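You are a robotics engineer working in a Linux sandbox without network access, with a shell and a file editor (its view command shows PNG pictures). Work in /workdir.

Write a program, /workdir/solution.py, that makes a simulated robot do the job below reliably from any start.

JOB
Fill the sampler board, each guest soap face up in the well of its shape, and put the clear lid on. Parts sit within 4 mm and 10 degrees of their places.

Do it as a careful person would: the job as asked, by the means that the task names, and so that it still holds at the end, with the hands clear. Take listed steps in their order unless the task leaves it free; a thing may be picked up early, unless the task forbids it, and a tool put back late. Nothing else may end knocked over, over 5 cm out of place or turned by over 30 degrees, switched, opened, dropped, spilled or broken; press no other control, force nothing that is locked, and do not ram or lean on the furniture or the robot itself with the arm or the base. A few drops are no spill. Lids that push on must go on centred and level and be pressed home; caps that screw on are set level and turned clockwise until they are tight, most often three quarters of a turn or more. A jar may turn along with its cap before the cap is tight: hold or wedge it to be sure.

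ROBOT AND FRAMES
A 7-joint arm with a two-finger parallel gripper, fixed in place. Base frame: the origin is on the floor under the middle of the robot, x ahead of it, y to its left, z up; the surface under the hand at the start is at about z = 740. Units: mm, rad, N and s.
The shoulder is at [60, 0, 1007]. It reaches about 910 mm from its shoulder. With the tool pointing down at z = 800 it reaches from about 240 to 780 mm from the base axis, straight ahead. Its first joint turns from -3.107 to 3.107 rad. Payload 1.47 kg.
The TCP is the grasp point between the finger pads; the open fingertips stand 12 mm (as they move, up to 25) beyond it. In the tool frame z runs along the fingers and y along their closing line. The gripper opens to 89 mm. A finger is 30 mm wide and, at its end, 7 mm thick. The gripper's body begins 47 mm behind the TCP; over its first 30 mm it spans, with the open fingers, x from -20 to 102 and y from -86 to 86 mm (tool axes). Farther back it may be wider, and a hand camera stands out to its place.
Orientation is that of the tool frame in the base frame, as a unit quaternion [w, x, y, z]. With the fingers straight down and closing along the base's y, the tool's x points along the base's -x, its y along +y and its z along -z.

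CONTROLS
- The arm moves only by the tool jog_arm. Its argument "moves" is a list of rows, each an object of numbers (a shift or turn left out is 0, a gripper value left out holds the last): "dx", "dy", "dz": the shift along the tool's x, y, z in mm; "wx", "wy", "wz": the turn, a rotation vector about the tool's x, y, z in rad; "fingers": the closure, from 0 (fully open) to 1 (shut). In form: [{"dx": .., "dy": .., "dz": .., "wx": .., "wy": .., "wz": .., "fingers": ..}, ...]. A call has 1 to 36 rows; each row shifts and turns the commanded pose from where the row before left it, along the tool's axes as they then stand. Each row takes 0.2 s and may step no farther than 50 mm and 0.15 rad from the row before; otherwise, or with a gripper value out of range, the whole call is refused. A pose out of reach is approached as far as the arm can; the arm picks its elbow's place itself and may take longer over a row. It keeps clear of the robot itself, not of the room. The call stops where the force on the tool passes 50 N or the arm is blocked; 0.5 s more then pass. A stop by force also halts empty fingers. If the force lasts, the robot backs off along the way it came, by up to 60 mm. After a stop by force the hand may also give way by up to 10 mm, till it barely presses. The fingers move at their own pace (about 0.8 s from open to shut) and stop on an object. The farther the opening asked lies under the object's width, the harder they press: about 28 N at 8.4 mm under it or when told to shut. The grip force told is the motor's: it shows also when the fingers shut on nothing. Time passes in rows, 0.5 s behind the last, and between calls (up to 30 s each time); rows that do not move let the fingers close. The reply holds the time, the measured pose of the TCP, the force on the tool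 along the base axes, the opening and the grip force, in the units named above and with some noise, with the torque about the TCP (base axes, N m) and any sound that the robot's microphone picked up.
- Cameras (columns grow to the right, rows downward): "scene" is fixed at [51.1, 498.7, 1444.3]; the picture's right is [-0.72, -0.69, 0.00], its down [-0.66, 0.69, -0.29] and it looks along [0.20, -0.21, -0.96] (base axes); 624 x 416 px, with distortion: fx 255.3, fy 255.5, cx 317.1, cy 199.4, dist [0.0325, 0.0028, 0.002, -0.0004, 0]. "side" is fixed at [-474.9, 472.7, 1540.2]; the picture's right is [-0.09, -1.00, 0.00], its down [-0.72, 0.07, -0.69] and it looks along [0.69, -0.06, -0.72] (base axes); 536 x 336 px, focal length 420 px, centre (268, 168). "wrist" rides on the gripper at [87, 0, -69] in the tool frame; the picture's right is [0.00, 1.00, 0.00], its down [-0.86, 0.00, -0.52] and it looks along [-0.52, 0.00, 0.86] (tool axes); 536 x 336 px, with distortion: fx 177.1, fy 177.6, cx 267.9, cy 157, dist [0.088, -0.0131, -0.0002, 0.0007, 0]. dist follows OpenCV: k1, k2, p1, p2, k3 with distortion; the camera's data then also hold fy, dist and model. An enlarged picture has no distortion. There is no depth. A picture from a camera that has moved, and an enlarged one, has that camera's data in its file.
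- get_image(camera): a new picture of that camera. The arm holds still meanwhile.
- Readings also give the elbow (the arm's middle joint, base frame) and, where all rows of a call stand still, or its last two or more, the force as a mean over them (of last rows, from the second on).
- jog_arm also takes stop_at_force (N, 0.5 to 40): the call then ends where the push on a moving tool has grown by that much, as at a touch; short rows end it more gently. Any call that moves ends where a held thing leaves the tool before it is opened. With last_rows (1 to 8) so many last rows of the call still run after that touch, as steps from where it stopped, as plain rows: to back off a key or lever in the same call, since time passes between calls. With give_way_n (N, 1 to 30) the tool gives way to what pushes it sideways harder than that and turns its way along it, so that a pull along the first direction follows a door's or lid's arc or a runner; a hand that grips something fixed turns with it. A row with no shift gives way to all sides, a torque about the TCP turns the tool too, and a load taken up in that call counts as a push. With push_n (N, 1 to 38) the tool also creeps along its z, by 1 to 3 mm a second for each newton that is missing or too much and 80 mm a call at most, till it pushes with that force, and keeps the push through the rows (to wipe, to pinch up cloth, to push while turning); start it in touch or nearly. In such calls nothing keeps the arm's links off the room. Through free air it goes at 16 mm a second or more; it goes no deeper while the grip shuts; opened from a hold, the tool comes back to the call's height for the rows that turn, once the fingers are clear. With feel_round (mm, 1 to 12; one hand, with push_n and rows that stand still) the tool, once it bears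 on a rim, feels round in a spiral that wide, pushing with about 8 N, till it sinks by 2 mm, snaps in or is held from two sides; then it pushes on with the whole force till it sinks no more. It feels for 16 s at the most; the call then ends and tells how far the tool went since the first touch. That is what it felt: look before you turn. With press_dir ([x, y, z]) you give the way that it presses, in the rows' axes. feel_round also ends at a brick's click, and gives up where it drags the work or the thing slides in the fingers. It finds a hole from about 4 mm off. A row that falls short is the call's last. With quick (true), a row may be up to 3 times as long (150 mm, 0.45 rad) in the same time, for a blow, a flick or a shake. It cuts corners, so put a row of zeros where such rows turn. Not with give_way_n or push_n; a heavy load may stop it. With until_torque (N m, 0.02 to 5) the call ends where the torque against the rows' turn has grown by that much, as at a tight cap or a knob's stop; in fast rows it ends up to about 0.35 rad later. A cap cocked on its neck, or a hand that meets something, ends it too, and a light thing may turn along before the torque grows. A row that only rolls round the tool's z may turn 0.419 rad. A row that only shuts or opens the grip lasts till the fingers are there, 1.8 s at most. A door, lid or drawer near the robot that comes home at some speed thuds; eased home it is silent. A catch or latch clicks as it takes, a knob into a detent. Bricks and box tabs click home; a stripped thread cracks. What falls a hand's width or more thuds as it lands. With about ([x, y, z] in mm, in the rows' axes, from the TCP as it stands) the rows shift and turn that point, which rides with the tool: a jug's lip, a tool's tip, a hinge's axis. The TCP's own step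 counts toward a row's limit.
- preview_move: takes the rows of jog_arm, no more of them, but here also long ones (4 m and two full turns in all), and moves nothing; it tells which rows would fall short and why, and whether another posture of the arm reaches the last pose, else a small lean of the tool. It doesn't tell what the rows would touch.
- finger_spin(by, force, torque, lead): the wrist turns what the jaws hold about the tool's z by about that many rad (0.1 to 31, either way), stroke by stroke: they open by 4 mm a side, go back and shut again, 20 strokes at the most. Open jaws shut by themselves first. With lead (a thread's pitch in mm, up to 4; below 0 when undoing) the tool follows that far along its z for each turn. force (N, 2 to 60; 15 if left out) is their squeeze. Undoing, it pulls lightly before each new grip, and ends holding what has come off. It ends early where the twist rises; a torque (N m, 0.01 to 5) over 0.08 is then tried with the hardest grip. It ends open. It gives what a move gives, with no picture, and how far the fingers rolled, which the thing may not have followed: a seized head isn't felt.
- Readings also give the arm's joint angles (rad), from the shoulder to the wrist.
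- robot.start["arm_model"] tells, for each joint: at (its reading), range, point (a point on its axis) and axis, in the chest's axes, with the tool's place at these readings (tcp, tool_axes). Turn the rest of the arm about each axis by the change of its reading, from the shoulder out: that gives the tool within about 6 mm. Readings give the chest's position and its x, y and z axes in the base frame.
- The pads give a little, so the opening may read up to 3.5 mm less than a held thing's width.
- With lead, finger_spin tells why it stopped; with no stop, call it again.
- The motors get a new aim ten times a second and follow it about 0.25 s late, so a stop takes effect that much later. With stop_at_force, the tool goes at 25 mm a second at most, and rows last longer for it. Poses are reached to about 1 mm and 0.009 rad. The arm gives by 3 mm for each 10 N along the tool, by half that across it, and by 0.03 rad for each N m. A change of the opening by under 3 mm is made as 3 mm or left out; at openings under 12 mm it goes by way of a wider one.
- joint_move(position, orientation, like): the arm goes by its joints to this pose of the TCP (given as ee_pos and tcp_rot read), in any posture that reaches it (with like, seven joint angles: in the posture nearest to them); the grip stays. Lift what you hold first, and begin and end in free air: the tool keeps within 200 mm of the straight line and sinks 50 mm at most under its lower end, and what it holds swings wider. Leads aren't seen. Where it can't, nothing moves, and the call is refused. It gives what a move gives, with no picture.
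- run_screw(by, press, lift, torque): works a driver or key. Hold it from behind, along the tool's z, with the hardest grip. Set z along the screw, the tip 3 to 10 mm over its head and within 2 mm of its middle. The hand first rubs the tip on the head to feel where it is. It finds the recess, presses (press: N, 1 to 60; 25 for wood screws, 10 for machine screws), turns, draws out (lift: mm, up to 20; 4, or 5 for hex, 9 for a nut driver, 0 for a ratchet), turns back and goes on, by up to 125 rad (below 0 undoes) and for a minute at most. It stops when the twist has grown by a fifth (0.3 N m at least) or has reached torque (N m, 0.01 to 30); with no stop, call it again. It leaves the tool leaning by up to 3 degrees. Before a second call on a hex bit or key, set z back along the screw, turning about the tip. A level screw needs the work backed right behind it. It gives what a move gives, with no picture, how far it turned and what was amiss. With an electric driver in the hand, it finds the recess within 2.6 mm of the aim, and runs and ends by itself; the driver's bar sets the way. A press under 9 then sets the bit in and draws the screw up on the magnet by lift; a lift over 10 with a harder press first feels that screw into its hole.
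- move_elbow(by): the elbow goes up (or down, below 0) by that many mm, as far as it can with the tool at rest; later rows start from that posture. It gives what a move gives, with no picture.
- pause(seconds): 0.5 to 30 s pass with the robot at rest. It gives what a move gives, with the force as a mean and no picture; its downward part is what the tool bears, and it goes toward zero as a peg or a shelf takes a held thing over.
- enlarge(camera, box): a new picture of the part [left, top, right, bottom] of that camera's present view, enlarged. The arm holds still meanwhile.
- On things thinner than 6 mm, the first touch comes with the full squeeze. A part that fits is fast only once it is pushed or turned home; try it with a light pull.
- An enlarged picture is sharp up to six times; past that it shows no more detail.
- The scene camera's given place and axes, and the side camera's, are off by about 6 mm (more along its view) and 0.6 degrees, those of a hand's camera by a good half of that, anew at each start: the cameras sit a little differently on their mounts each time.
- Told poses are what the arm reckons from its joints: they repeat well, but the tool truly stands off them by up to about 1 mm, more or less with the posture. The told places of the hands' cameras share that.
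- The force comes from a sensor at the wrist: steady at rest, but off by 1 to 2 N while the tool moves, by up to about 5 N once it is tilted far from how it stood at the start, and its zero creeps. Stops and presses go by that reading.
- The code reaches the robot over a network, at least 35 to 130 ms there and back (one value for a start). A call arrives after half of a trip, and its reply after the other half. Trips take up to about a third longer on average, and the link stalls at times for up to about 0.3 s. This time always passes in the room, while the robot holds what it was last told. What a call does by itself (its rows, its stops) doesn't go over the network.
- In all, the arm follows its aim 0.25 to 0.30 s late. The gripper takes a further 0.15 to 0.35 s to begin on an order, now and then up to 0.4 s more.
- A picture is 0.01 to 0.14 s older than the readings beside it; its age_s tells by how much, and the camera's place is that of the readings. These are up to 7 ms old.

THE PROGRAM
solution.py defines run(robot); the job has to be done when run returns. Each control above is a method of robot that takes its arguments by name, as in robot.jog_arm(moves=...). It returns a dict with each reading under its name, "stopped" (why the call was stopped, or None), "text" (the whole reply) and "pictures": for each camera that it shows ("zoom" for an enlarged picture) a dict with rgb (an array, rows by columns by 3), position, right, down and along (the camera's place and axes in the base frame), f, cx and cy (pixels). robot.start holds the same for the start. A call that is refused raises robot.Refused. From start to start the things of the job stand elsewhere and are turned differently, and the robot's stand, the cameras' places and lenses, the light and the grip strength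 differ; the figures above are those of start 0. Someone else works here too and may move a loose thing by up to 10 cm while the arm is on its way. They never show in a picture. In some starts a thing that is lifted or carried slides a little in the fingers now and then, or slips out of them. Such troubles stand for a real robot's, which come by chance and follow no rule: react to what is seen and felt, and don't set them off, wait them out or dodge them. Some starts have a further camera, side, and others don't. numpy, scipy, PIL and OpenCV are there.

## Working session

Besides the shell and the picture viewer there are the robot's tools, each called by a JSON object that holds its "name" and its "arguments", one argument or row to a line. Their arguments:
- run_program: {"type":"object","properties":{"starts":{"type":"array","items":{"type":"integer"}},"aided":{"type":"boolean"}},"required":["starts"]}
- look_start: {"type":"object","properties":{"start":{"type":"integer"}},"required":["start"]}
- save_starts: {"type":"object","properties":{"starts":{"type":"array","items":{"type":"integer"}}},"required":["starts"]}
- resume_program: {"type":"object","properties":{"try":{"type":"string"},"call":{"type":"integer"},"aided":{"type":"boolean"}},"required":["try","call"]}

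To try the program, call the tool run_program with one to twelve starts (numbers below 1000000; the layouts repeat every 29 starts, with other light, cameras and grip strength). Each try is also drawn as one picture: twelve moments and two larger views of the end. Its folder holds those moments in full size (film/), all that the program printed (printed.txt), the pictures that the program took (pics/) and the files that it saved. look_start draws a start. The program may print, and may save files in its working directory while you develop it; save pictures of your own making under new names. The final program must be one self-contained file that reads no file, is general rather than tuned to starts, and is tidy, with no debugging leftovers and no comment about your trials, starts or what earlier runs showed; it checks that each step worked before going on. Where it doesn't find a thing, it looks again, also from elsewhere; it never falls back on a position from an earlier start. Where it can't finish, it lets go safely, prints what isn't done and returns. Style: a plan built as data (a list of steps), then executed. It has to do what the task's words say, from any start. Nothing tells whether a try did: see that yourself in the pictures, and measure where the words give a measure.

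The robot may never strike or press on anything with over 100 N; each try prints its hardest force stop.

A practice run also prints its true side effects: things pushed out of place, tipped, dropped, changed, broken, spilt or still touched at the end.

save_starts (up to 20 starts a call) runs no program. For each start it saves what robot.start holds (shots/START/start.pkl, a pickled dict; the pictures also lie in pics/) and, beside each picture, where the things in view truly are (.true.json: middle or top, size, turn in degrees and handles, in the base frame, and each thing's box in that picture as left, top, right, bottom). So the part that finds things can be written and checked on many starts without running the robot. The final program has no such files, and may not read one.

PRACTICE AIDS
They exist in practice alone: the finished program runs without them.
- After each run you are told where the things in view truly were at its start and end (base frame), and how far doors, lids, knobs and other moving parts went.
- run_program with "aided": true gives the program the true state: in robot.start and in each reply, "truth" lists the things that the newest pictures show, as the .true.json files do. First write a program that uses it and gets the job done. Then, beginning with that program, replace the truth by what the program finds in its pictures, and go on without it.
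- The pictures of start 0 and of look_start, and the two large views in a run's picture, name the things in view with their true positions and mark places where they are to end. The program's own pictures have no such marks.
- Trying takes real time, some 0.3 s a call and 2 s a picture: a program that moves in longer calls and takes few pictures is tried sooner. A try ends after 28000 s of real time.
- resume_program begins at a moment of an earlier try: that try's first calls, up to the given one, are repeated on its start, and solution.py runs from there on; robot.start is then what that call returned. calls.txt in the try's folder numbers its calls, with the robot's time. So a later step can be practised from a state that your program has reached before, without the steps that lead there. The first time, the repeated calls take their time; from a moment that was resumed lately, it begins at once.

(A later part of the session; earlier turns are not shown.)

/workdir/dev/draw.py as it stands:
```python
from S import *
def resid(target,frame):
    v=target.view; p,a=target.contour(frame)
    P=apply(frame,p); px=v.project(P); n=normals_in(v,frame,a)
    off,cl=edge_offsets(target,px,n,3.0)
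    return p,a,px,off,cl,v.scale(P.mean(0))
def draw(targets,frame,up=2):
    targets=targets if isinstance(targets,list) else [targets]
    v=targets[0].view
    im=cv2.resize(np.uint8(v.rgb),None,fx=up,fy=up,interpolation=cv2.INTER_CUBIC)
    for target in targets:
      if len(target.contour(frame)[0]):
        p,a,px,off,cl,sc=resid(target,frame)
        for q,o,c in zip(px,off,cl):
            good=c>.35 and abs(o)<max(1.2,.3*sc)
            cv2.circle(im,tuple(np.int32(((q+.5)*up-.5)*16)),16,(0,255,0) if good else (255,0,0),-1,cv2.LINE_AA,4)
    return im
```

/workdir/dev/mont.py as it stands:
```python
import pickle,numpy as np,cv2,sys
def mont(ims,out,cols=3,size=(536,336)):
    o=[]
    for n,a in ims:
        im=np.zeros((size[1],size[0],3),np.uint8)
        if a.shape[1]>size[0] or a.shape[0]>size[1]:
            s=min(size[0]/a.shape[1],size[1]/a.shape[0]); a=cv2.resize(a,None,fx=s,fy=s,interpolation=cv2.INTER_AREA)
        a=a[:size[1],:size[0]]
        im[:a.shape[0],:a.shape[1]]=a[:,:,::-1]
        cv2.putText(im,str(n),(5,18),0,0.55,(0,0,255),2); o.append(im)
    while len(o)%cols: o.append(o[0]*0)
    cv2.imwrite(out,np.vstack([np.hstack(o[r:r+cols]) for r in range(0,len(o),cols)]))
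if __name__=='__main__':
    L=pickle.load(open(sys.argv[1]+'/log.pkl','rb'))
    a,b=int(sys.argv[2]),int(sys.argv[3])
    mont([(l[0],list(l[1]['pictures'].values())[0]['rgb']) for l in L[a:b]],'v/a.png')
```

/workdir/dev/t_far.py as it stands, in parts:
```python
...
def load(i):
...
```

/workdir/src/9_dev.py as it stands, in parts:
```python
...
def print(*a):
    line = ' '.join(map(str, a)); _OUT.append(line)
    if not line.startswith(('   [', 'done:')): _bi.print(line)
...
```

```bash
cd /workdir && cat src/3_arm.py src/4_plan.py; cat src/9_dev.py src/9y_far.py.txt
```

```text
# ---------------------------------------------------------------- moving the arm

DOWN = pose(turn=(np.pi, 0, 0))
MAX_STRETCH = 644.0
Reach = namedtuple("Reach", "stretch bend roll")


def tool_pose(position, heading, lean=0.0):
    """Fingers down with the camera toward heading; a lean raises the camera's side."""
    return level(position, heading) @ DOWN @ pose(turn=(0, lean, 0))


def backed(tool, by):
    return tool @ pose((0, 0, -by))


def withdrawn(tool):
    """Where the hand goes from a part it has let go; a finger under the part must not lift it."""
    if abs(tool[2, 1]) < 0.5:
        return backed(tool, 30)
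    return pose(-35 * unit(tool[:3, 2] * [1, 1, 0])) @ tool


def radius_of(point):
    return np.hypot(point[0] - SHOULDER[0], point[1] - SHOULDER[1])


def azimuth_of(point):
    return np.arctan2(point[1] - SHOULDER[1], point[0] - SHOULDER[0])


def around_shoulder(radius, azimuth, z):
    return np.r_[SHOULDER[:2] + turned([radius, 0], azimuth), z]


def inward(point, by):
    """The level shift that brings a point so much nearer to the shoulder."""
    return pose(by * unit((SHOULDER - point) * [1, 1, 0]))


def posture_of(tool):
    """The tool's tilt (two angles) and roll, as seen along the outstretched arm."""
    axes = (level((0, 0, 0), -azimuth_of(tool[:3, 3])) @ tool)[:3, :3]
    tilt = unit(np.cross([0, 0, -1], axes[:, 2])) * np.arccos(np.clip(-axes[2, 2], -1, 1))
    x = Rotation.from_rotvec(-tilt).apply(axes[:, 0])
    return np.array([tilt[0], tilt[1], np.arctan2(x[1], x[0])])


def with_posture(position, posture):
    tilted = level(position, azimuth_of(position)) @ pose(turn=(*posture[:2], 0))
    return tilted @ tool_pose((0, 0, 0), posture[2])


def arm_for(tool):
    """How long the arm is for this pose with its elbow up, and how the wrist bends and rolls."""
    axis = tool[:3, 2]
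    flange = tool[:3, 3] - HAND_LENGTH * axis - SHOULDER
    forearm = unit(flange * [1, 1, 0])
    for _ in range(3):
        offset = unit(forearm - axis * (forearm @ axis))
        wrist = flange - WRIST_OFFSET * offset
        stretch = norm(wrist)
        fold = (stretch ** 2 + FOREARM ** 2 - UPPER_ARM ** 2) / (2 * stretch * FOREARM)
        pitch = np.arcsin(wrist[2] / stretch) - np.arccos(np.clip(fold, -1, 1)) - FOREARM_DROOP
        forearm = np.r_[unit(wrist[:2]) * np.cos(pitch), np.sin(pitch)]
    return Reach(stretch, np.arccos(forearm @ axis),
                 np.arctan2(offset @ tool[:3, 1], offset @ tool[:3, 0]))


def is_cramped(tool):
    return min(radius_of(tool[:3, 3]), radius_of(tool[:3, 3] - HAND_LENGTH * tool[:3, 2])) < 190


def within_reach(tool):
    """The pose, shifted toward or away from the shoulder as far as the arm needs it."""
    step = inward(tool[:3, 3], 4.0)
    while arm_for(tool).stretch > MAX_STRETCH and not is_cramped(tool):
        tool = step @ tool
    while is_cramped(tool):
        tool = inverse(step) @ tool
    return tool


def viewpoint(point, distance, roll, lean, slant):
    """A pose whose camera sees the point from that distance and slant off the vertical."""
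    heading = azimuth_of(point) + roll
    eye = point + distance * np.r_[turned([np.sin(slant), 0], heading), np.cos(slant)]
    return tool_pose(eye, heading, lean) @ pose(-CAMERA_MOUNT[:3, 3])


def way_between(start, end, wrist_roll):
    """Closely spaced poses on a straight way that gives the robot's own stand a wide berth.

    The wrist rolls from wrist_roll the way that keeps it inside its range.
    """
    ends = np.array([start[:3, 3], end[:3, 3]])
    postures = np.array([posture_of(start), posture_of(end)])
    if abs(wrap(postures[1, 2] - postures[0, 2])) < 0.2:
        wrist_roll = postures[1, 2]
    postures[0, 2] = wrist_roll + wrap(postures[0, 2] - wrist_roll)
    berths = np.minimum([radius_of(point) for point in ends], 360)
    length = norm(ends[1] - ends[0])
    count = int(min(4 * length, 100 + length / 2) + 60 * norm(postures[1] - postures[0])) + 2
    for share in np.linspace(0, 1, count)[1:-1]:
        mix = np.array([1 - share, share])
        point = mix @ ends
        point = around_shoulder(max(radius_of(point), mix @ berths), azimuth_of(point), point[2])
        yield with_posture(point, mix @ postures)
    yield end


class Arm:
    """Turns poses into rows of jog_arm and keeps track of the commanded pose."""

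    def __init__(self, robot):
        self.robot = robot
        self.read(robot.start)
        self.aim = self.tool

    def read(self, reply):
        w, x, y, z = reply["tcp_rot"]
        self.tool = pose(reply["ee_pos"], Rotation.from_quat([x, y, z, w]).as_rotvec())
        self.opening, self.stopped = reply["opening"], reply["stopped"]
        self.twist, self.wrist_roll = abs(reply["joint angles"][2]), -reply["joint angles"][6]

    def rows_along(self, stops, step):
        """Rows that lead through the poses in turn, none of them longer than step."""
        def row(start, end):
            shift = inverse(start) @ end
            return np.r_[shift[:3, 3], Rotation.from_matrix(shift[:3, :3]).as_rotvec()]

        rows, start = [], self.aim
        for stop in stops:
            last = start
            for point in way_between(start, stop, self.wrist_roll):
                longer = row(start, point)
                if norm(longer[:3]) > step or norm(longer[3:]) > 0.14:
                    rows.append(row(start, last))
                    start = last
                last = point
            if np.abs(row(start, stop)).max() > 1e-6:
                rows.append(row(start, stop))
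            start = stop
        return [dict(zip(("dx", "dy", "dz", "wx", "wy", "wz"), map(float, row))) for row in rows]

    def move(self, *stops, opening=None, step=40.0, touch=None):
        """Go through poses, or with touch until that force is felt. Tells whether it got there."""
        rows = self.rows_along(stops, step) + [{"dx": 0.0} for _ in range(1 if touch else 2)]
        if opening is not None:
            rows[0]["fingers"] = closure(opening)
        guard = {"stop_at_force": touch} if touch else {}
        for sent in range(0, len(rows), 36):
            self.read(self.robot.jog_arm(moves=rows[sent:sent + 36], **guard))
            if self.stopped:
                break
        miss = difference(self.tool, stops[-1])
        arrived = not self.stopped and norm(miss[:3]) < 3 and norm(miss[3:]) < 0.03
        self.aim = nudged(stops[-1], 0.2 * miss) if arrived else self.tool
        return arrived

    def set_fingers(self, opening):
        self.read(self.robot.jog_arm(moves=[{"fingers": closure(opening)}] + [{"dx": 0.0}] * 3))

    def untwist(self, tool):
        """Go by the joints to an upright pose in free air, in the posture with the elbow up."""
        x, y, z, w = map(float, Rotation.from_matrix(tool[:3, :3]).as_quat())
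        like = [float(azimuth_of(tool[:3, 3])), 0.3, 0.0, 1.7, 0.0, 1.1, 0.0]
        self.read(self.robot.joint_move(
            position=tool[:3, 3].tolist(), orientation=[w, x, y, z], like=like))
        self.aim = self.tool


def closure(opening):
    return float(np.clip(1 - opening / MAX_OPENING, 0, 1))


# ---------------------------------------------------------------- choosing a grip

# tool is the tool's pose in the part's frame, and rest the part's pose as this grip puts it down.
Grip = namedtuple("Grip", "tool width cost rest")
Move = namedtuple("Move", "cost grip seat stop")     # ends in a seat or at a stop on the table
NO_MOVE = Move(np.inf, None, None, None)
Obstacle = namedtuple("Obstacle", "outline top")

TIP_MARGIN = 1.5       # kept between the fingertips and the board
RELEASE_PLAY = 5.0
LIFT = 65.0
UNDER_LID = rectangle(230, 60)     # a soap whose middle lies within this has room under the lid
RAKE_WAY = 110.0
MAX_LEAN = {"camera up": 1.0, "camera down": 0.55, "sideways": 0.85}


def obstacle(frame, outline, height):
    return Obstacle(apply(frame, at_height(outline, 0.0))[:, :2], frame[2, 3] + height)


@lru_cache(maxsize=None)
def hand_points(opening):
    """Points on the surface of the hand, in the tool frame."""
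    points = []
    for low, high in np.vstack([hand_boxes(opening), CAMERA_AND_WRIST]):
        counts = np.clip(np.ceil((high - low) / 4) + 1, 2, 9).astype(int)
        box = grid(*map(np.linspace, low, high, counts))
        points.append(box[((box == low) | (box == high)).any(1)])
    return np.vstack(points)


def clearance(tool, opening, obstacles):
    """The least distance between the hand and the obstacles, up to 10 mm."""
    points = apply(tool, hand_points(round(opening)))
    least = 10.0
    for outline, top in obstacles:
        low = points[points[:, 2] < top + least]
        if len(low):
            least = min(least, np.maximum(outside(outline, low[:, :2]), low[:, 2] - top).min())
    return least


def gap_between(outline, other):
    """The distance between two convex outlines; below 0 where they overlap."""
    return min(outside(one, along_edges(two, 5.0)[0]).min()
               for one, two in ((outline, other), (other, outline)))


def foot_of(tool, opening):
    """The height of the fingers' lowest corner."""
    tips = at_height(rectangle(2 * FINGER_HALF_WIDTH, opening + 14), fingertip(opening))
    return apply(tool, tips)[:, 2].min()


def release_height(tool, width):
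    """How far above the well's floor a part has to be let go; tool is in the part's frame."""
    return max(SINK + TIP_MARGIN - foot_of(tool, width), 0.0)


def closing_lines(part):
    """For each way to pinch a part's outline: the tool's heading, the middle, width and cost."""
    for degrees, cost in part.grips.items():
        for heading in np.radians([degrees + 90, degrees - 90]):
            x, y = turned(part.handle, -heading).T
            touching = [x[y < y.min() + 0.4], x[y > y.max() - 0.4]]
            middle = (max(map(min, touching)) + min(map(max, touching))) / 2
            yield heading, turned([middle, (y.min() + y.max()) / 2], heading), np.ptp(y), cost


@lru_cache(maxsize=None)
def upright_grips(part):
    """The grips from above the face, upright or leaning for more reach."""
    grips, pivot = [], part.tip_height + 4
    for heading, centre, width, cost in closing_lines(part):
        for lean in np.arange(0, 0.91, 0.075):
            dip = FINGER_HALF_WIDTH * np.sin(lean)
            beyond = (pivot - max(part.tip_height, part.least_tip_height + dip)) / np.cos(lean)
            tool = backed(tool_pose((*centre, pivot), heading, lean), fingertip(width) - beyond)
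            grips.append(Grip(tool, width, cost, np.eye(4)))
    return grips


@lru_cache(maxsize=None)
def righting_grips(soap):
    """The grips from all sides, for a soap that has fallen over or lies in a tight place."""
    grips, half = [], SOAP_HEIGHT / 2
    for heading, centre, width, cost in closing_lines(soap):
        for lean in np.arange(-np.pi, np.pi, np.pi / 18):
            for overlap, aside in grid([8, 13], [-7, 0, 7]):
                beyond = overlap - half * abs(np.cos(lean))
                tool = tool_pose((*centre, half), heading, lean) @ pose((aside, 0, beyond))
                limit = MAX_LEAN["camera up" if lean > 0 else "camera down"]
                grips.append(righting(soap, tool, width, limit,
                                      cost / 2 + abs(aside) / 5 + (13 - overlap) / 3))
    for heading, side, beyond in grid(np.arange(24) * np.pi / 12, [-1, 1], [-8, -3, 2]):
        tool = tool_pose((0, 0, half), heading) @ pose(turn=(side * np.pi / 2, 0, 0))
        grips.append(righting(soap, tool @ pose((0, 0, beyond)), SOAP_HEIGHT + 0.6,
                              MAX_LEAN["sideways"], (2 - beyond) / 3))
    return grips


def righting(soap, tips, width, limit, cost):
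    """The grip with the fingertips there, which puts the soap down as nearly face up as it can.

    Let go at a tilt under 0.75 rad a soap settles face up; from more it comes to lie on its side.
    """
    tool = tips @ pose((0, 0, -fingertip(width)))
    tilt = max(np.pi - tilt_of(tool) - limit, 0.0)
    rest = pose(turn=tilt * unit(np.cross(tool[:3, 2] + 1e-9 * tool[:3, 0], (0, 0, -1))))
    rest = raised(rest, -soap.corners(rest)[:, 2].min())
    drop = max(2 - apply(rest @ tool, hand_points(round(width + RELEASE_PLAY)))[:, 2].min(), 0)
    cost += drop + np.interp(tilt, [0, 0.75, 0.8, 1.9, 2.0], [0, 5, 25, 27, 50])
    return Grip(tool, width, cost, raised(rest, drop))


class Planner:
    """Chooses how to move one part among the obstacles; shunned are tool poses that failed."""

    def __init__(self, part, board, obstacles, shunned):
        self.part, self.board, self.obstacles, self.shunned = part, board, obstacles, shunned

    def hand_cost(self, tool, opening):
        """How awkward it is to come down to this pose; infinite where it can't be done."""
        tilt = np.pi - tilt_of(tool)
        if tilt > 1.1 or is_cramped(tool):
            return np.inf
        stretch, bend, roll = arm_for(tool)
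        stretch = max(stretch, *(arm_for(above).stretch for above in (
            raised(tool, LIFT), raised(backed(tool, 30), LIFT - 25))))
        swing = abs(roll - posture_of(tool)[2])
        if stretch > MAX_STRETCH or abs(roll) > 2.8 or not 0.3 < bend < 2.3 or swing > 1.3:
            return np.inf
        room = clearance(tool, opening, self.obstacles)
        strains = np.maximum([(stretch - 630) / 7, (abs(roll) - 2.5) * 10, (0.5 - bend) * 8,
                              (swing - 0.6) * 3, (4 - room) * 0.55], 0)
        failures = sum(norm(off[:2]) < 30 and norm(off[3:]) < 0.35
                       for off in (difference(tool, other) for other in self.shunned))
        cost = 3 * tilt + 5 * tilt ** 2 + 0.15 * roll ** 2 + strains @ strains + 4 * failures
        return cost if room > -3 else np.inf

    def pick_cost(self, frame, grip):
        return self.hand_cost(frame @ grip.tool, grip.width + self.part.play)

    def seat_cost(self, seat, tool, width):
        """The cost of seating the part, held with the tool there in its frame."""
        height = release_height(tool, width)
        if height > SINK - 1.5:
            return np.inf
        return self.hand_cost(raised(self.board @ seat, height) @ tool, width + RELEASE_PLAY)

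    @cached_property
    def seatings(self):
        """For each grip that can seat the part, the best way to do it."""
        seats = [self.part.seat @ turn for turn in self.part.turns]
        moves = []
        for grip in upright_grips(self.part):
            if np.pi - tilt_of(grip.tool) < 0.5:
                costs = [self.seat_cost(seat, grip.tool, grip.width) for seat in seats]
                moves.append(Move(grip.cost + min(costs), grip, seats[np.argmin(costs)], None))
        return [move for move in moves if move.cost < np.inf]

    def transfer(self, frame):
        """The best way from where the part lies straight to its seat."""
        return min((move._replace(cost=move.cost + self.pick_cost(frame, move.grip))
                    for move in self.seatings), key=first, default=NO_MOVE)

    def put_down(self, grips, spot):
        """The best way on to the seat by a stop at this spot, of grips that come with a cost."""
        moves = []
        for yaw in np.arange(0, 2 * np.pi, np.pi / 9):
            onward = min(self.transfer(level(spot, yaw)).cost, 50)
            for cost, grip in grips:
                stop = level(spot, yaw) @ grip.rest
                there = max(self.hand_cost(tool, grip.width + self.part.play)
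                            for tool in (stop @ grip.tool, withdrawn(stop @ grip.tool)))
                moves.append(Move(cost + there + onward, grip, None, stop))
        return min(moves, key=first, default=NO_MOVE)

    def detour(self, frame, spot, grips):
        """The best way by a stop at this spot."""
        picks = [(grip.cost + self.pick_cost(frame, grip), grip) for grip in grips]
        picks = [pick for pick in picks if pick[0] < np.inf]
        picks.sort(key=lambda pick: pick[0] + 6 * (np.pi - tilt_of(pick[1].rest @ pick[1].tool)))
        return self.put_down(picks[:20], spot)

    def best_move(self, frame, spot):
        """Straight to the seat, unless a stop at the spot makes things much easier."""
        direct = self.transfer(frame)
        if direct.cost < 4:
            return direct
        detour = self.detour(frame, spot, upright_grips(self.part))
        if self.part is not LID and (tilt_of(frame) > 0.1 or min(direct.cost, detour.cost) > 15):
            detour = min(detour, self.detour(frame, spot, righting_grips(self.part)), key=first)
        return detour if detour.cost + 2.5 < direct.cost else direct

    def raking(self, frame, point, table):
        """The best way to a stop with the lid over a point, from where it can be pulled inward."""
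        pull, moves = inward(point, RAKE_WAY), []
        picks = [(grip.cost + self.pick_cost(frame, grip), grip) for grip in upright_grips(LID)]
        stops = [level(point, azimuth_of(point) + yaw) @ pose((*corner, 0))
                 for yaw in np.arange(12) * np.pi / 6 for corner in UNDER_LID]
        for stop in [stop for stop in stops if radius_of(stop[:3, 3]) < radius_of(point)]:
            swept = hull(np.vstack([LID.corners(stop), LID.corners(pull @ stop)])[:, :2])
            if all(gap_between(swept, thing.outline) > 10 for thing in self.obstacles[1:]):
                overhang = max(outside(table, swept).max() + 30, 0) / 5
                moves += [Move(cost + overhang + self.pick_cost(stop, grip), grip, None, stop)
                          for cost, grip in picks if cost < np.inf]
        return min(moves, key=first, default=NO_MOVE)


# ======== DEV ========
import pickle as _pk, time as _tm, traceback as _tb, sys as _sys, os as _os
np.set_printoptions(precision=2, suppress=True, linewidth=200)
import builtins as _bi
_OUT = []
def print(*a):
    line = ' '.join(map(str, a)); _OUT.append(line)
    if not line.startswith(('   [', 'done:')): _bi.print(line)
_LOG = []; _N = [0]; _P = [0]; _T = [0.0]
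class _Proxy:
    def __init__(s, r): s._r = r; s.start = r.start; s.Refused = r.Refused
    def __getattr__(s, n):
        def f(**k):
            r = getattr(s._r, n)(**k); _N[0] += 1
            _LOG.append((n, k, {a: b for a, b in r.items() if a != 'text'}))
            if r.get('stopped'): print('   [%d] stop: %s' % (_N[0], r['stopped'][:90]), r.get('force'), r.get('opening'))
            if 'sound' in r.get('text', '') or 'thud' in r.get('text', ''): print('   [%d] SOUND' % _N[0], [l for l in r['text'].split('\n') if 'sound' in l or 'thud' in l])
            if r.get('pictures'): _P[0] += 1
            return r
        return f
def _d(a, b): return difference(a, b) * [1, 1, 1, 1e3, 1e3, 1e3]
_DESC = {}
def _describe(name):
    f0 = globals()[name]
    def f(view, *a, **k):
        t = f0(view, *a, **k)
        t.contour._desc = (name, view._id, [x.name if isinstance(x, Soap) else set(x) if isinstance(x, set) else x for x in a], k)
        return t
    globals()[name] = f
for _n in ('outline_target', 'panel_target', 'board_target', 'lid_target'): _describe(_n)
_fit0 = fit
def fit(targets, guess, spread, reach, axes=np.eye(4)):
    r = _fit0(targets, guess, spread, reach, axes)
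    nm = _sys._getframe(1).f_code.co_name
    if not nm.startswith('<') and not nm.startswith('fit_') and nm != 'panel_evidence':
        print('   [%d] fit %-14s q %.2f n %3d' % (_N[0], nm, r.quality, r.count), _d(r.frame, guess))
    if nm != '<genexpr>' or _sys._getframe(2).f_code.co_name != 'best_fit' or True:
        _LOG.append(('fit', nm, dict(call=_N[0], guess=guess, frame=r.frame, quality=r.quality, spread=spread, reach=reach, axes=axes, desc=[t.contour._desc for t in targets])))
    return r
_view0 = Scene.view
def _view(self, camera, picture):
    v = _view0(self, camera, picture); v._id = len(_LOG) - 1
    _LOG.append(('view', camera, dict(id=v._id, tint=v.table_tint, correction=self.correction, opening=v.opening, aim=self.arm.aim, tool=self.arm.tool, vtool=v.tool,
        board=getattr(self, 'board', None), lid=getattr(self, 'lid', None), filled=set(getattr(self, 'filled', ())), table_z=getattr(self, 'table_z', 0))))
    return v
Scene.view = _view
_move0 = Arm.move
def _move(self, *stops, **how):
    r = _move0(self, *stops, **how)
    _LOG.append(('move', how, dict(target=stops[-1], tool=self.tool, arrived=r)))
    if not r: print('   [%d] short' % _N[0], _d(self.tool, stops[-1]))
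    return r
Arm.move = _move
def _trace(cls, name, show):
    f0 = getattr(cls, name) if cls else globals()[name]
    def f(*a, **k):
        c0 = _tm.process_time(); r = f0(*a, **k); c = _tm.process_time() - c0
        print('   [%d] %s' % (_N[0], name), show(r, *a), '(%.1f s)' % c if c > 2 else ''); return r
    setattr(cls, name, f) if cls else globals().__setitem__(name, f)
def _fr(f): return '%s yaw %.0f tilt %.0f' % (f[:3, 3], np.degrees(yaw_of(f)), np.degrees(tilt_of(f)))
_trace(None, 'solve_mount', lambda r, *a: (_d(r[0], np.eye(4)), r[1][:3, 3], round(np.degrees(yaw_of(r[1])), 2), round(r[2], 2)))
_trace(Job, 'pick', lambda r, j, s, f, g: (s.name, f[:3, 3], 'tilt %.2f width %.1f opening %.1f roll %.2f twist %.2f' % (np.pi - tilt_of(f @ g.tool), g.width, j.arm.opening, j.arm.wrist_roll, j.arm.twist), _d(j.hold.in_hand, inverse(g.tool))))
_trace(Planner, 'best_move', lambda r, p, f, s: 'cost %.1f %s' % (r.cost, 'direct' if r.stop is None else 'stop ' + _fr(r.stop)))
_trace(Arm, 'untwist', lambda r, a, t: 'twist %.2f roll %.2f' % (a.twist, a.wrist_roll))
_trace(None, 'fit_held_soap', lambda r, v, s, g: 'q %.2f n %d %s' % (r.quality, r.count, _d(inverse(v.tool) @ r.frame, inverse(v.tool) @ g)))
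_trace(None, 'fit_held_lid', lambda r, v, g: 'q %.2f n %d %s' % (r.quality, r.count, _d(inverse(v[0].tool) @ r.frame, inverse(v[0].tool) @ g)))
_trace(None, 'fit_standing_soap', lambda r, v, s, n, w: '%s q %.2f n %d face %.2f %s' % (s.name, r.quality, r.count, face_likeness(v, s, r.frame), r.frame[:3, 3] - n))
_trace(None, 'fit_soap_again', lambda r, v, s, g: 'q %.2f n %d %s' % (r.quality, r.count, _d(r.frame, g)))
_trace(None, 'fit_fallen_soap', lambda r, v, s, n: '%s q %.2f n %d %s' % (s.name, r.quality, r.count, _fr(r.frame)))
_trace(None, 'fit_fallen_lid', lambda r, v, g: 'q %.2f n %d %s' % (r.quality, r.count, _fr(r.frame)))
_trace(None, 'panel_evidence', lambda r, *a: '%.1f' % r)
_trace(None, 'colour_area', lambda r, *a: '%.0f' % r)
_misfit0 = misfit
def misfit(p, a, b):
    r = _misfit0(p, a, b)
    if _sys._getframe(1).f_code.co_name in ('align', 'hover_over'): print('   [%d] misfit %.2f' % (_N[0], r), _d(a, b))
    return r
_run0 = run
def run(robot):
    t0 = _tm.time(); c0 = _tm.process_time()
    try:
        _run0(_Proxy(robot))
    except Exception:
        print(_tb.format_exc())
    print('calls', _N[0], 'pics', _P[0], 'real %.0f cpu %.0f' % (_tm.time() - t0, _tm.process_time() - c0))
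    open('dev.txt', 'w').write('\n'.join(_OUT) + '\n')
    _pk.dump((robot.start, _LOG), open('log.pkl', 'wb'))
_trace(Planner, 'raking', lambda r, p, f, pt, t: 'point %s r %.0f cost %.1f %s' % (pt, radius_of(pt), r.cost, '' if r.stop is None else _fr(r.stop)))


# ======== FAR TEST: with the rest seated, shove the farthest soap outward with the lid ========
_FAR = []; _ORDER = list(PLAN)
def _choose(job):
    sc = job.scene
    _FAR.append(max((s for s in SOAPS.values() if sc.places[s.name]), key=lambda s: radius_of(sc.places[s.name][0])))
    n = _FAR[0].name; others = [k for k in SOAPS if k != n]
    PLAN[:] = [s._replace(after=["push"]) if s.name == n else s for s in PLAN] + [Step("push", "TEST push", _push, (), others)]
def _push(job):
    sc = job.scene; soap = _FAR[0]
    point = job.find_soap(soap)[:3, 3] * [1, 1, 0] + [0, 0, sc.table_z]
    way = min(radius_of(point) + 100, 955) - radius_of(point)
    lid = job.find_lid(); P = job.planner(LID, soap); moves = []
    for side in (0, 25, -25, 45, -45):
        for half in (0, np.pi):
            for off in (0, np.pi / 12, -np.pi / 12):
                line = level(point, azimuth_of(point) + off)
                a, b = (line @ pose((x, side, 0), (0, 0, half)) for x in (-188, -175 + way))
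                swept = hull(np.vstack([LID.corners(a), LID.corners(b)])[:, :2])
                if all(gap_between(swept, t.outline) > 8 for t in P.obstacles[1:]):
                    moves += [(g.cost + abs(side) / 10 + abs(off) * 10 + P.pick_cost(lid, g) + P.pick_cost(b, g), g, a, b) for g in upright_grips(LID) if g.cost == 0]
    if not moves or min(moves, key=first)[0] == np.inf: print('TEST: no room to push'); return
    _, grip, a, b = min(moves, key=first)
    job.pick(LID, lid, grip)
    job.travel(job.overhead(a @ grip.tool)); job.measure_held()
    a, b = (raised(f, GAP) @ inverse(job.hold.in_hand) for f in (a, b))
    job.go(a, step=4, touch=TOUCH)
    job.go(b, inward(point, 10) @ b, step=5, touch=8)
    job.go(job.overhead(job.arm.aim), step=20)
    job.set_down(lid @ grip.tool)
    print('TEST: pushed the', soap.name, 'from', round(radius_of(point)))
    for camera in ('scene', 'side'): sc.first_views.pop(camera, None)
PLAN.insert(2, Step("choose", "TEST choose", _choose, (), ["board"]))
```

```bash
cd /workdir && grep -n -E "^\s+\[(4[3-9]|5[0-9]|6[0-9]|7[0-9])\]|star" runs/025_start20/dev.txt | head -90; ls runs/025_start20/pics | head -60; cat dev/m2.py
```

```text
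38:   [46] fit shows_seated   q 1.00 n 119 [ 0.01 -0.14  0.22  0.75  1.83  7.7 ]
40:   [49] fit_standing_soap star q 0.95 n 192 face 1.00 [-0.38 -0.21 -0.12] 
41:   [49] panel_evidence 16.2 
42:   [49] best_move cost 0.6 direct 
43:   [51] fit_soap_again q 0.99 n 195 [-0.17 -0.21  0.26 -0.01  0.07 -2.33] 
44:   [52] stop: stopped in row 5: the force on the tool changed by as much as was asked; the commanded pos [0.3, 0.5, 1.8] 48.8
45:   [52] short [ 0.53 -0.71 16.28 -7.44 -5.23 -1.23]
46:seat the star soap: the fingers got no hold of the star
47:   [59] fit_standing_soap star q 1.00 n 197 face 1.00 [-0.48 -0.18  0.04] 
48:   [59] panel_evidence 15.6 
49:   [59] best_move cost 0.6 direct 
50:   [61] fit_soap_again q 0.96 n 195 [0.01 0.28 0.07 0.05 0.19 0.89] 
51:   [62] stop: stopped in row 5: the force on the tool changed by as much as was asked; the commanded pos [-0.2, 1.0, 2.4] 48.8
52:   [62] short [ 0.82  1.03 16.51  0.25  1.7   4.24]
53:seat the star soap: the fingers got no hold of the star
54:   [69] fit_standing_soap star q 0.98 n 192 face 1.00 [-0.33  0.05 -0.05] 
55:   [69] panel_evidence 16.2 
56:   [69] best_move cost 0.7 direct 
57:   [71] fit_soap_again q 0.93 n 193 [0.21 0.32 0.19 0.08 0.17 0.15] 
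58:   [72] stop: stopped in row 4: the force on the tool changed by as much as was asked; the commanded pos [-0.2, 0.2, 1.1] 48.8
59:   [72] short [ 0.43 -0.19 16.99 -6.49 -3.68  1.59]
60:seat the star soap: the fingers got no hold of the star
61:   [79] fit_standing_soap triangle q 0.98 n 187 face 1.00 [ 1.14  0.42 -0.21] 
62:   [79] panel_evidence 21.1 
63:   [79] best_move cost 0.7 direct 
197:   [245] fit_standing_soap star q 0.95 n 206 face 1.00 [-0.2   1.4  -0.07] 
202:   [250] pick ('star', array([550.28, -83.81, 739.15]), 'tilt 0.00 width 38.8 opening 38.8 roll 0.96 twist 0.27', array([-1.19, -0.5 ,  1.16,  1.79, -1.56, -0.35])) 
210:done: seat the star soap
000_scene.json
000_scene.png
000_side.json
000_side.png
000_wrist.json
000_wrist.png
003_wrist.json
003_wrist.png
008_zoom.json
008_zoom.png
010_zoom.json
010_zoom.png
013_zoom.json
013_zoom.png
016_zoom.json
016_zoom.png
018_zoom.json
018_zoom.png
021_wrist.json
021_wrist.png
022_zoom.json
022_zoom.png
025_zoom.json
025_zoom.png
028_zoom.json
028_zoom.png
038_wrist.json
038_wrist.png
039_zoom.json
039_zoom.png
042_zoom.json
042_zoom.png
045_zoom.json
045_zoom.png
048_zoom.json
048_zoom.png
049_wrist.json
049_wrist.png
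051_zoom.json
051_zoom.png
058_zoom.json
058_zoom.png
060_wrist.json
060_wrist.png
061_zoom.json
061_zoom.png
064_zoom.json
064_zoom.png
072_wrist.json
072_wrist.png
073_zoom.json
073_zoom.png
076_zoom.json
076_zoom.png
084_wrist.json
084_wrist.png
085_zoom.json
085_zoom.png
088_zoom.json
088_zoom.png
import sys,glob
from PIL import Image, ImageDraw
d=sys.argv[1]; lo,hi=int(sys.argv[2]),int(sys.argv[3])
fs=[f for f in sorted(glob.glob(f'/workdir/runs/{d}/pics/*.png')) if lo<=int(f.split('/')[-1][:3])<=hi]
W,H=400,251; n=4
M=Image.new('RGB',(W*n,H*((len(fs)+n-1)//n)))
for i,f in enumerate(fs):
    im=Image.open(f).convert('RGB').resize((W,H)); ImageDraw.Draw(im).text((4,4),f.split('/')[-1],fill=(255,255,0)); M.paste(im,(W*(i%n),H*(i//n)))
M.save('/workdir/v/'+(sys.argv[4] if len(sys.argv)>4 else 'm')+'.png')
```

```bash
cd /workdir && python3 dev/m2.py 025_start20 58 90 m1; sed -n 50,56p runs/025_start20/calls.txt | cut -c1-600; python3 - <<'E'
import pickle
import numpy as np
st,L=pickle.load(open('/workdir/runs/025_start20/log.pkl','rb'))
n=0
for e in L:
    if e[0] in('fit','view','move'): continue
    n+=1
    if 49<=n<=56 or 61<=n<=63 or 71<=n<=73 or 247<=n<=250:
        r=e[2]; print(n,e[0],{k:v for k,v in e[1].items() if k!='moves'},len(e[1].get('moves',[])),r.get('ee_pos'),r.get('tcp_rot'),r.get('force'),r.get('moment'),r.get('opening'),r.get('stopped'))
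E
```

```text
50 89.8 s jog_arm
51 89.9 s enlarge
52 91.5 s jog_arm
53 92.9 s jog_arm
54 94.3 s jog_arm
55 95.8 s jog_arm
56 97.0 s jog_arm
49 enlarge {'camera': 'wrist', 'box': [205, 104, 329, 182]} 0 None None None None None None
50 jog_arm {} 7 [550.3, -85.5, 796.1] [0.0, 0.99, 0.143, 0.0] [0.0, -0.2, 0.1] [0.04, -0.01, 0.01] 48.8 None
51 enlarge {'camera': 'wrist', 'box': [208, 138, 330, 214]} 0 None None None None None None
52 jog_arm {'stop_at_force': 8.0} 7 [550.3, -86.6, 793.0] [0.004, 0.99, 0.141, 0.002] [0.3, 0.5, 1.8] [0.03, 0.01, 0.02] 48.8 stopped in row 5: the force on the tool changed by as much as was asked; the commanded pose now lies on the row's line, as far along as the tool got
53 jog_arm {} 4 [550.1, -85.4, 793.7] [0.0, 0.99, 0.141, 0.0] [0.5, 0.2, 3.3] [-0.03, -0.01, 0.02] 49.2 None
54 jog_arm {} 4 [549.5, -85.8, 812.2] [-0.002, 0.99, 0.141, 0.0] [0.3, -0.2, 0.0] [0.04, 0.03, 0.02] 48.8 None
55 jog_arm {} 4 [550.4, -85.8, 832.7] [-0.002, 0.99, 0.141, 0.0] [0.1, -0.1, 0.1] [0.01, 0.01, 0.02] 48.8 None
56 jog_arm {} 3 [550.3, -85.8, 832.7] [-0.002, 0.99, 0.141, 0.0] [0.1, 0.0, 0.1] [0.0, 0.01, 0.01] 48.8 None
61 enlarge {'camera': 'wrist', 'box': [209, 138, 331, 214]} 0 None None None None None None
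62 jog_arm {'stop_at_force': 8.0} 7 [550.8, -81.5, 793.2] [0.0, 0.986, -0.168, -0.001] [-0.2, 1.0, 2.4] [0.02, 0.01, 0.01] 48.8 stopped in row 5: the force on the tool changed by as much as was asked; the commanded pose now lies on the row's line, as far along as the tool got
63 jog_arm {} 4 [550.4, -81.6, 793.4] [-0.001, 0.986, -0.168, 0.0] [1.7, -0.1, 2.5] [-0.01, -0.04, 0.07] 48.8 None
71 enlarge {'camera': 'wrist', 'box': [208, 139, 329, 215]} 0 None None None None None None
72 jog_arm {'stop_at_force': 8.0} 7 [548.7, -85.0, 793.7] [0.002, 0.885, -0.466, 0.003] [-0.2, 0.2, 1.1] [0.02, 0.02, 0.01] 48.8 stopped in row 4: the force on the tool changed by as much as was asked; the commanded pose now lies on the row's line, as far along as the tool got
73 jog_arm {} 4 [547.6, -84.8, 793.8] [0.002, 0.885, -0.466, 0.003] [0.0, -0.4, 0.4] [0.02, 0.0, 0.02] 48.8 None
247 enlarge {'camera': 'wrist', 'box': [210, 138, 331, 214]} 0 None None None None None None
248 jog_arm {'stop_at_force': 8.0} 7 [548.2, -82.4, 777.7] [-0.001, 0.898, 0.44, 0.001] [0.2, 0.1, 0.6] [0.0, 0.04, 0.04] 48.8 None
249 jog_arm {} 4 [548.6, -82.5, 777.7] [0.0, 0.897, 0.441, 0.001] [0.6, -0.1, 2.8] [0.01, 0.04, 0.02] 38.8 None
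250 enlarge {'camera': 'wrist', 'box': [202, 150, 339, 236]} 0 None None None None None None
```

View /workdir/v/m1.png

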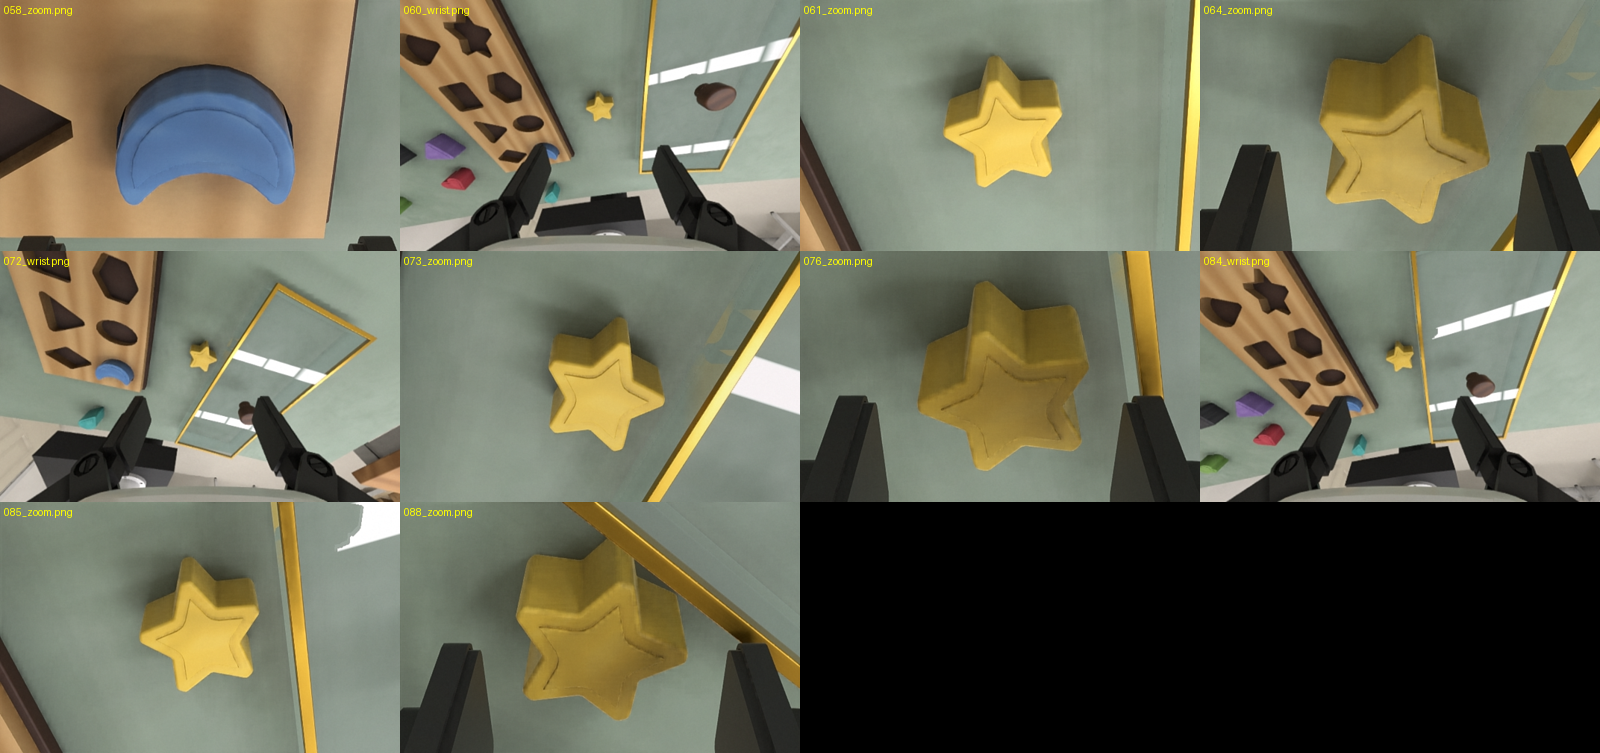

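```bash
cd /workdir && cat dev/rp.py | head -40; python3 - <<'E'
import pickle,sys
import numpy as np
np.set_printoptions(precision=1,suppress=True)
st,L=pickle.load(open('/workdir/runs/025_start20/log.pkl','rb'))
n=0;last=None
for e in L:
    if e[0] not in('fit','view','move'): n+=1
    if e[0]=='view' and e[2]['lid'] is not None:
        l=e[2]['lid']
        if last is None or abs(l-last).max()>1e-6:
            print(n,l[:3,3],np.degrees(np.arctan2(l[1,0],l[0,0])));last=l
E
ls runs/025_start20; grep -n "lid" runs/025_start20/dev.txt | head
```

```text
from draw import *
from mont import mont
import pickle,sys,glob
class Run:
    def __init__(s,n):
        a=str(n).split('.'); s.dir=glob.glob(f'/workdir/runs/{int(a[0]):03d}_'+('*' if len(a)==1 else 'start'+a[1]))[0]
        s.start,s.L=pickle.load(open(s.dir+'/log.pkl','rb'))
        s.V={e[2]['id']:e[2] for e in s.L if e[0]=='view'}
        s.call={}; c=0
        for i,e in enumerate(s.L):
            if e[0] not in ('view','fit','move'): c+=1
            s.call[i]=c
        s.idx={}
        for i,c in s.call.items(): s.idx.setdefault(c,i)
        s.fits=[dict(e[2],who=e[1]) for e in s.L if e[0]=='fit']
    def view(s,i):
        d=s.V[i]; p=list(s.L[i][2]['pictures'].values())[0]
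        return View(p,d['tint'],d['correction'] if d['opening'] is not None else np.eye(4),d['opening'])
    def at(s,call): return s.view(s.idx[call])
    def targets(s,f):
        o=[]
        if 'desc' in f:
            for name,i,a,k in f['desc']:
                a=[SOAPS[x] if isinstance(x,str) else x for x in a]
                o.append(globals()[name](s.view(i),*a,**k))
            return o
        for i in f['views']:
            v=s.view(i); a=f['vars']; k=f['kind']
            if k.startswith('soap'): o+=soap_targets([v],SOAPS[a['soap']],a['upper_only'])
            elif k.startswith('board'): o.append(board_target(v,a['filled'],a['in_front']))
            else: o.append(lid_target(v))
        return o
    def first(s,call,who=None):
        return max([f for f in s.fits if f['call']==call and (who is None or f['who']==who)],key=lambda f:f['quality']-(f['who']=='panel_evidence'))
def gray(a): return np.uint8(np.dstack([np.clip(a,0,1)]*3)*255)
if __name__=='__main__':
    R=Run(sys.argv[1]); ims=[]
    for a in sys.argv[2:]:
        a=a.split(':'); c=int(a[0].rstrip('mp'))
        if a[0].endswith('p'): ims.append((c,np.uint8(R.at(c).rgb))); continue
2 [ 552.4 -211.4  740. ] 174.0
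267 [ 498.7 -174.4  739.2] 173.18507208663567
320 [ 498.8 -176.1  739.2] 173.35772333480222
336 [605.3  59.3 739.2] 0.34593782554074054
calls.txt
dev.txt
film
film.png
log.pkl
pics
printed.txt
solution.py
213:   [265] fit find_lid       q 0.97 n 442 [  0.32   3.02  -0.21  -0.11  -0.16 -14.22]
261:   [318] fit find_lid       q 0.89 n 441 [ -1.96   0.26  -0.42   0.75  -0.19 -11.21]
265:   [323] pick ('lid', array([ 498.75, -176.09,  738.8 ]), 'tilt 0.00 width 27.8 opening 27.6 roll -1.27 twist 0.14', array([ 0.39,  0.7 , -0.29,  2.68,  0.32,  2.72])) 
266:   [326] fit_held_lid q 0.91 n 258 [  0.61   0.02   3.03   0.84   9.25 -29.98] 
269:   [330] fit_held_lid q 0.99 n 272 [-0.02  0.01 -0.01  0.03  0.16  0.01] 
274:done: put the lid on
275:   [336] fit check_lid      q 0.94 n 418 [-0.81  0.34 -0.31 11.46 -3.4   3.16]
276:done: check the lid
```

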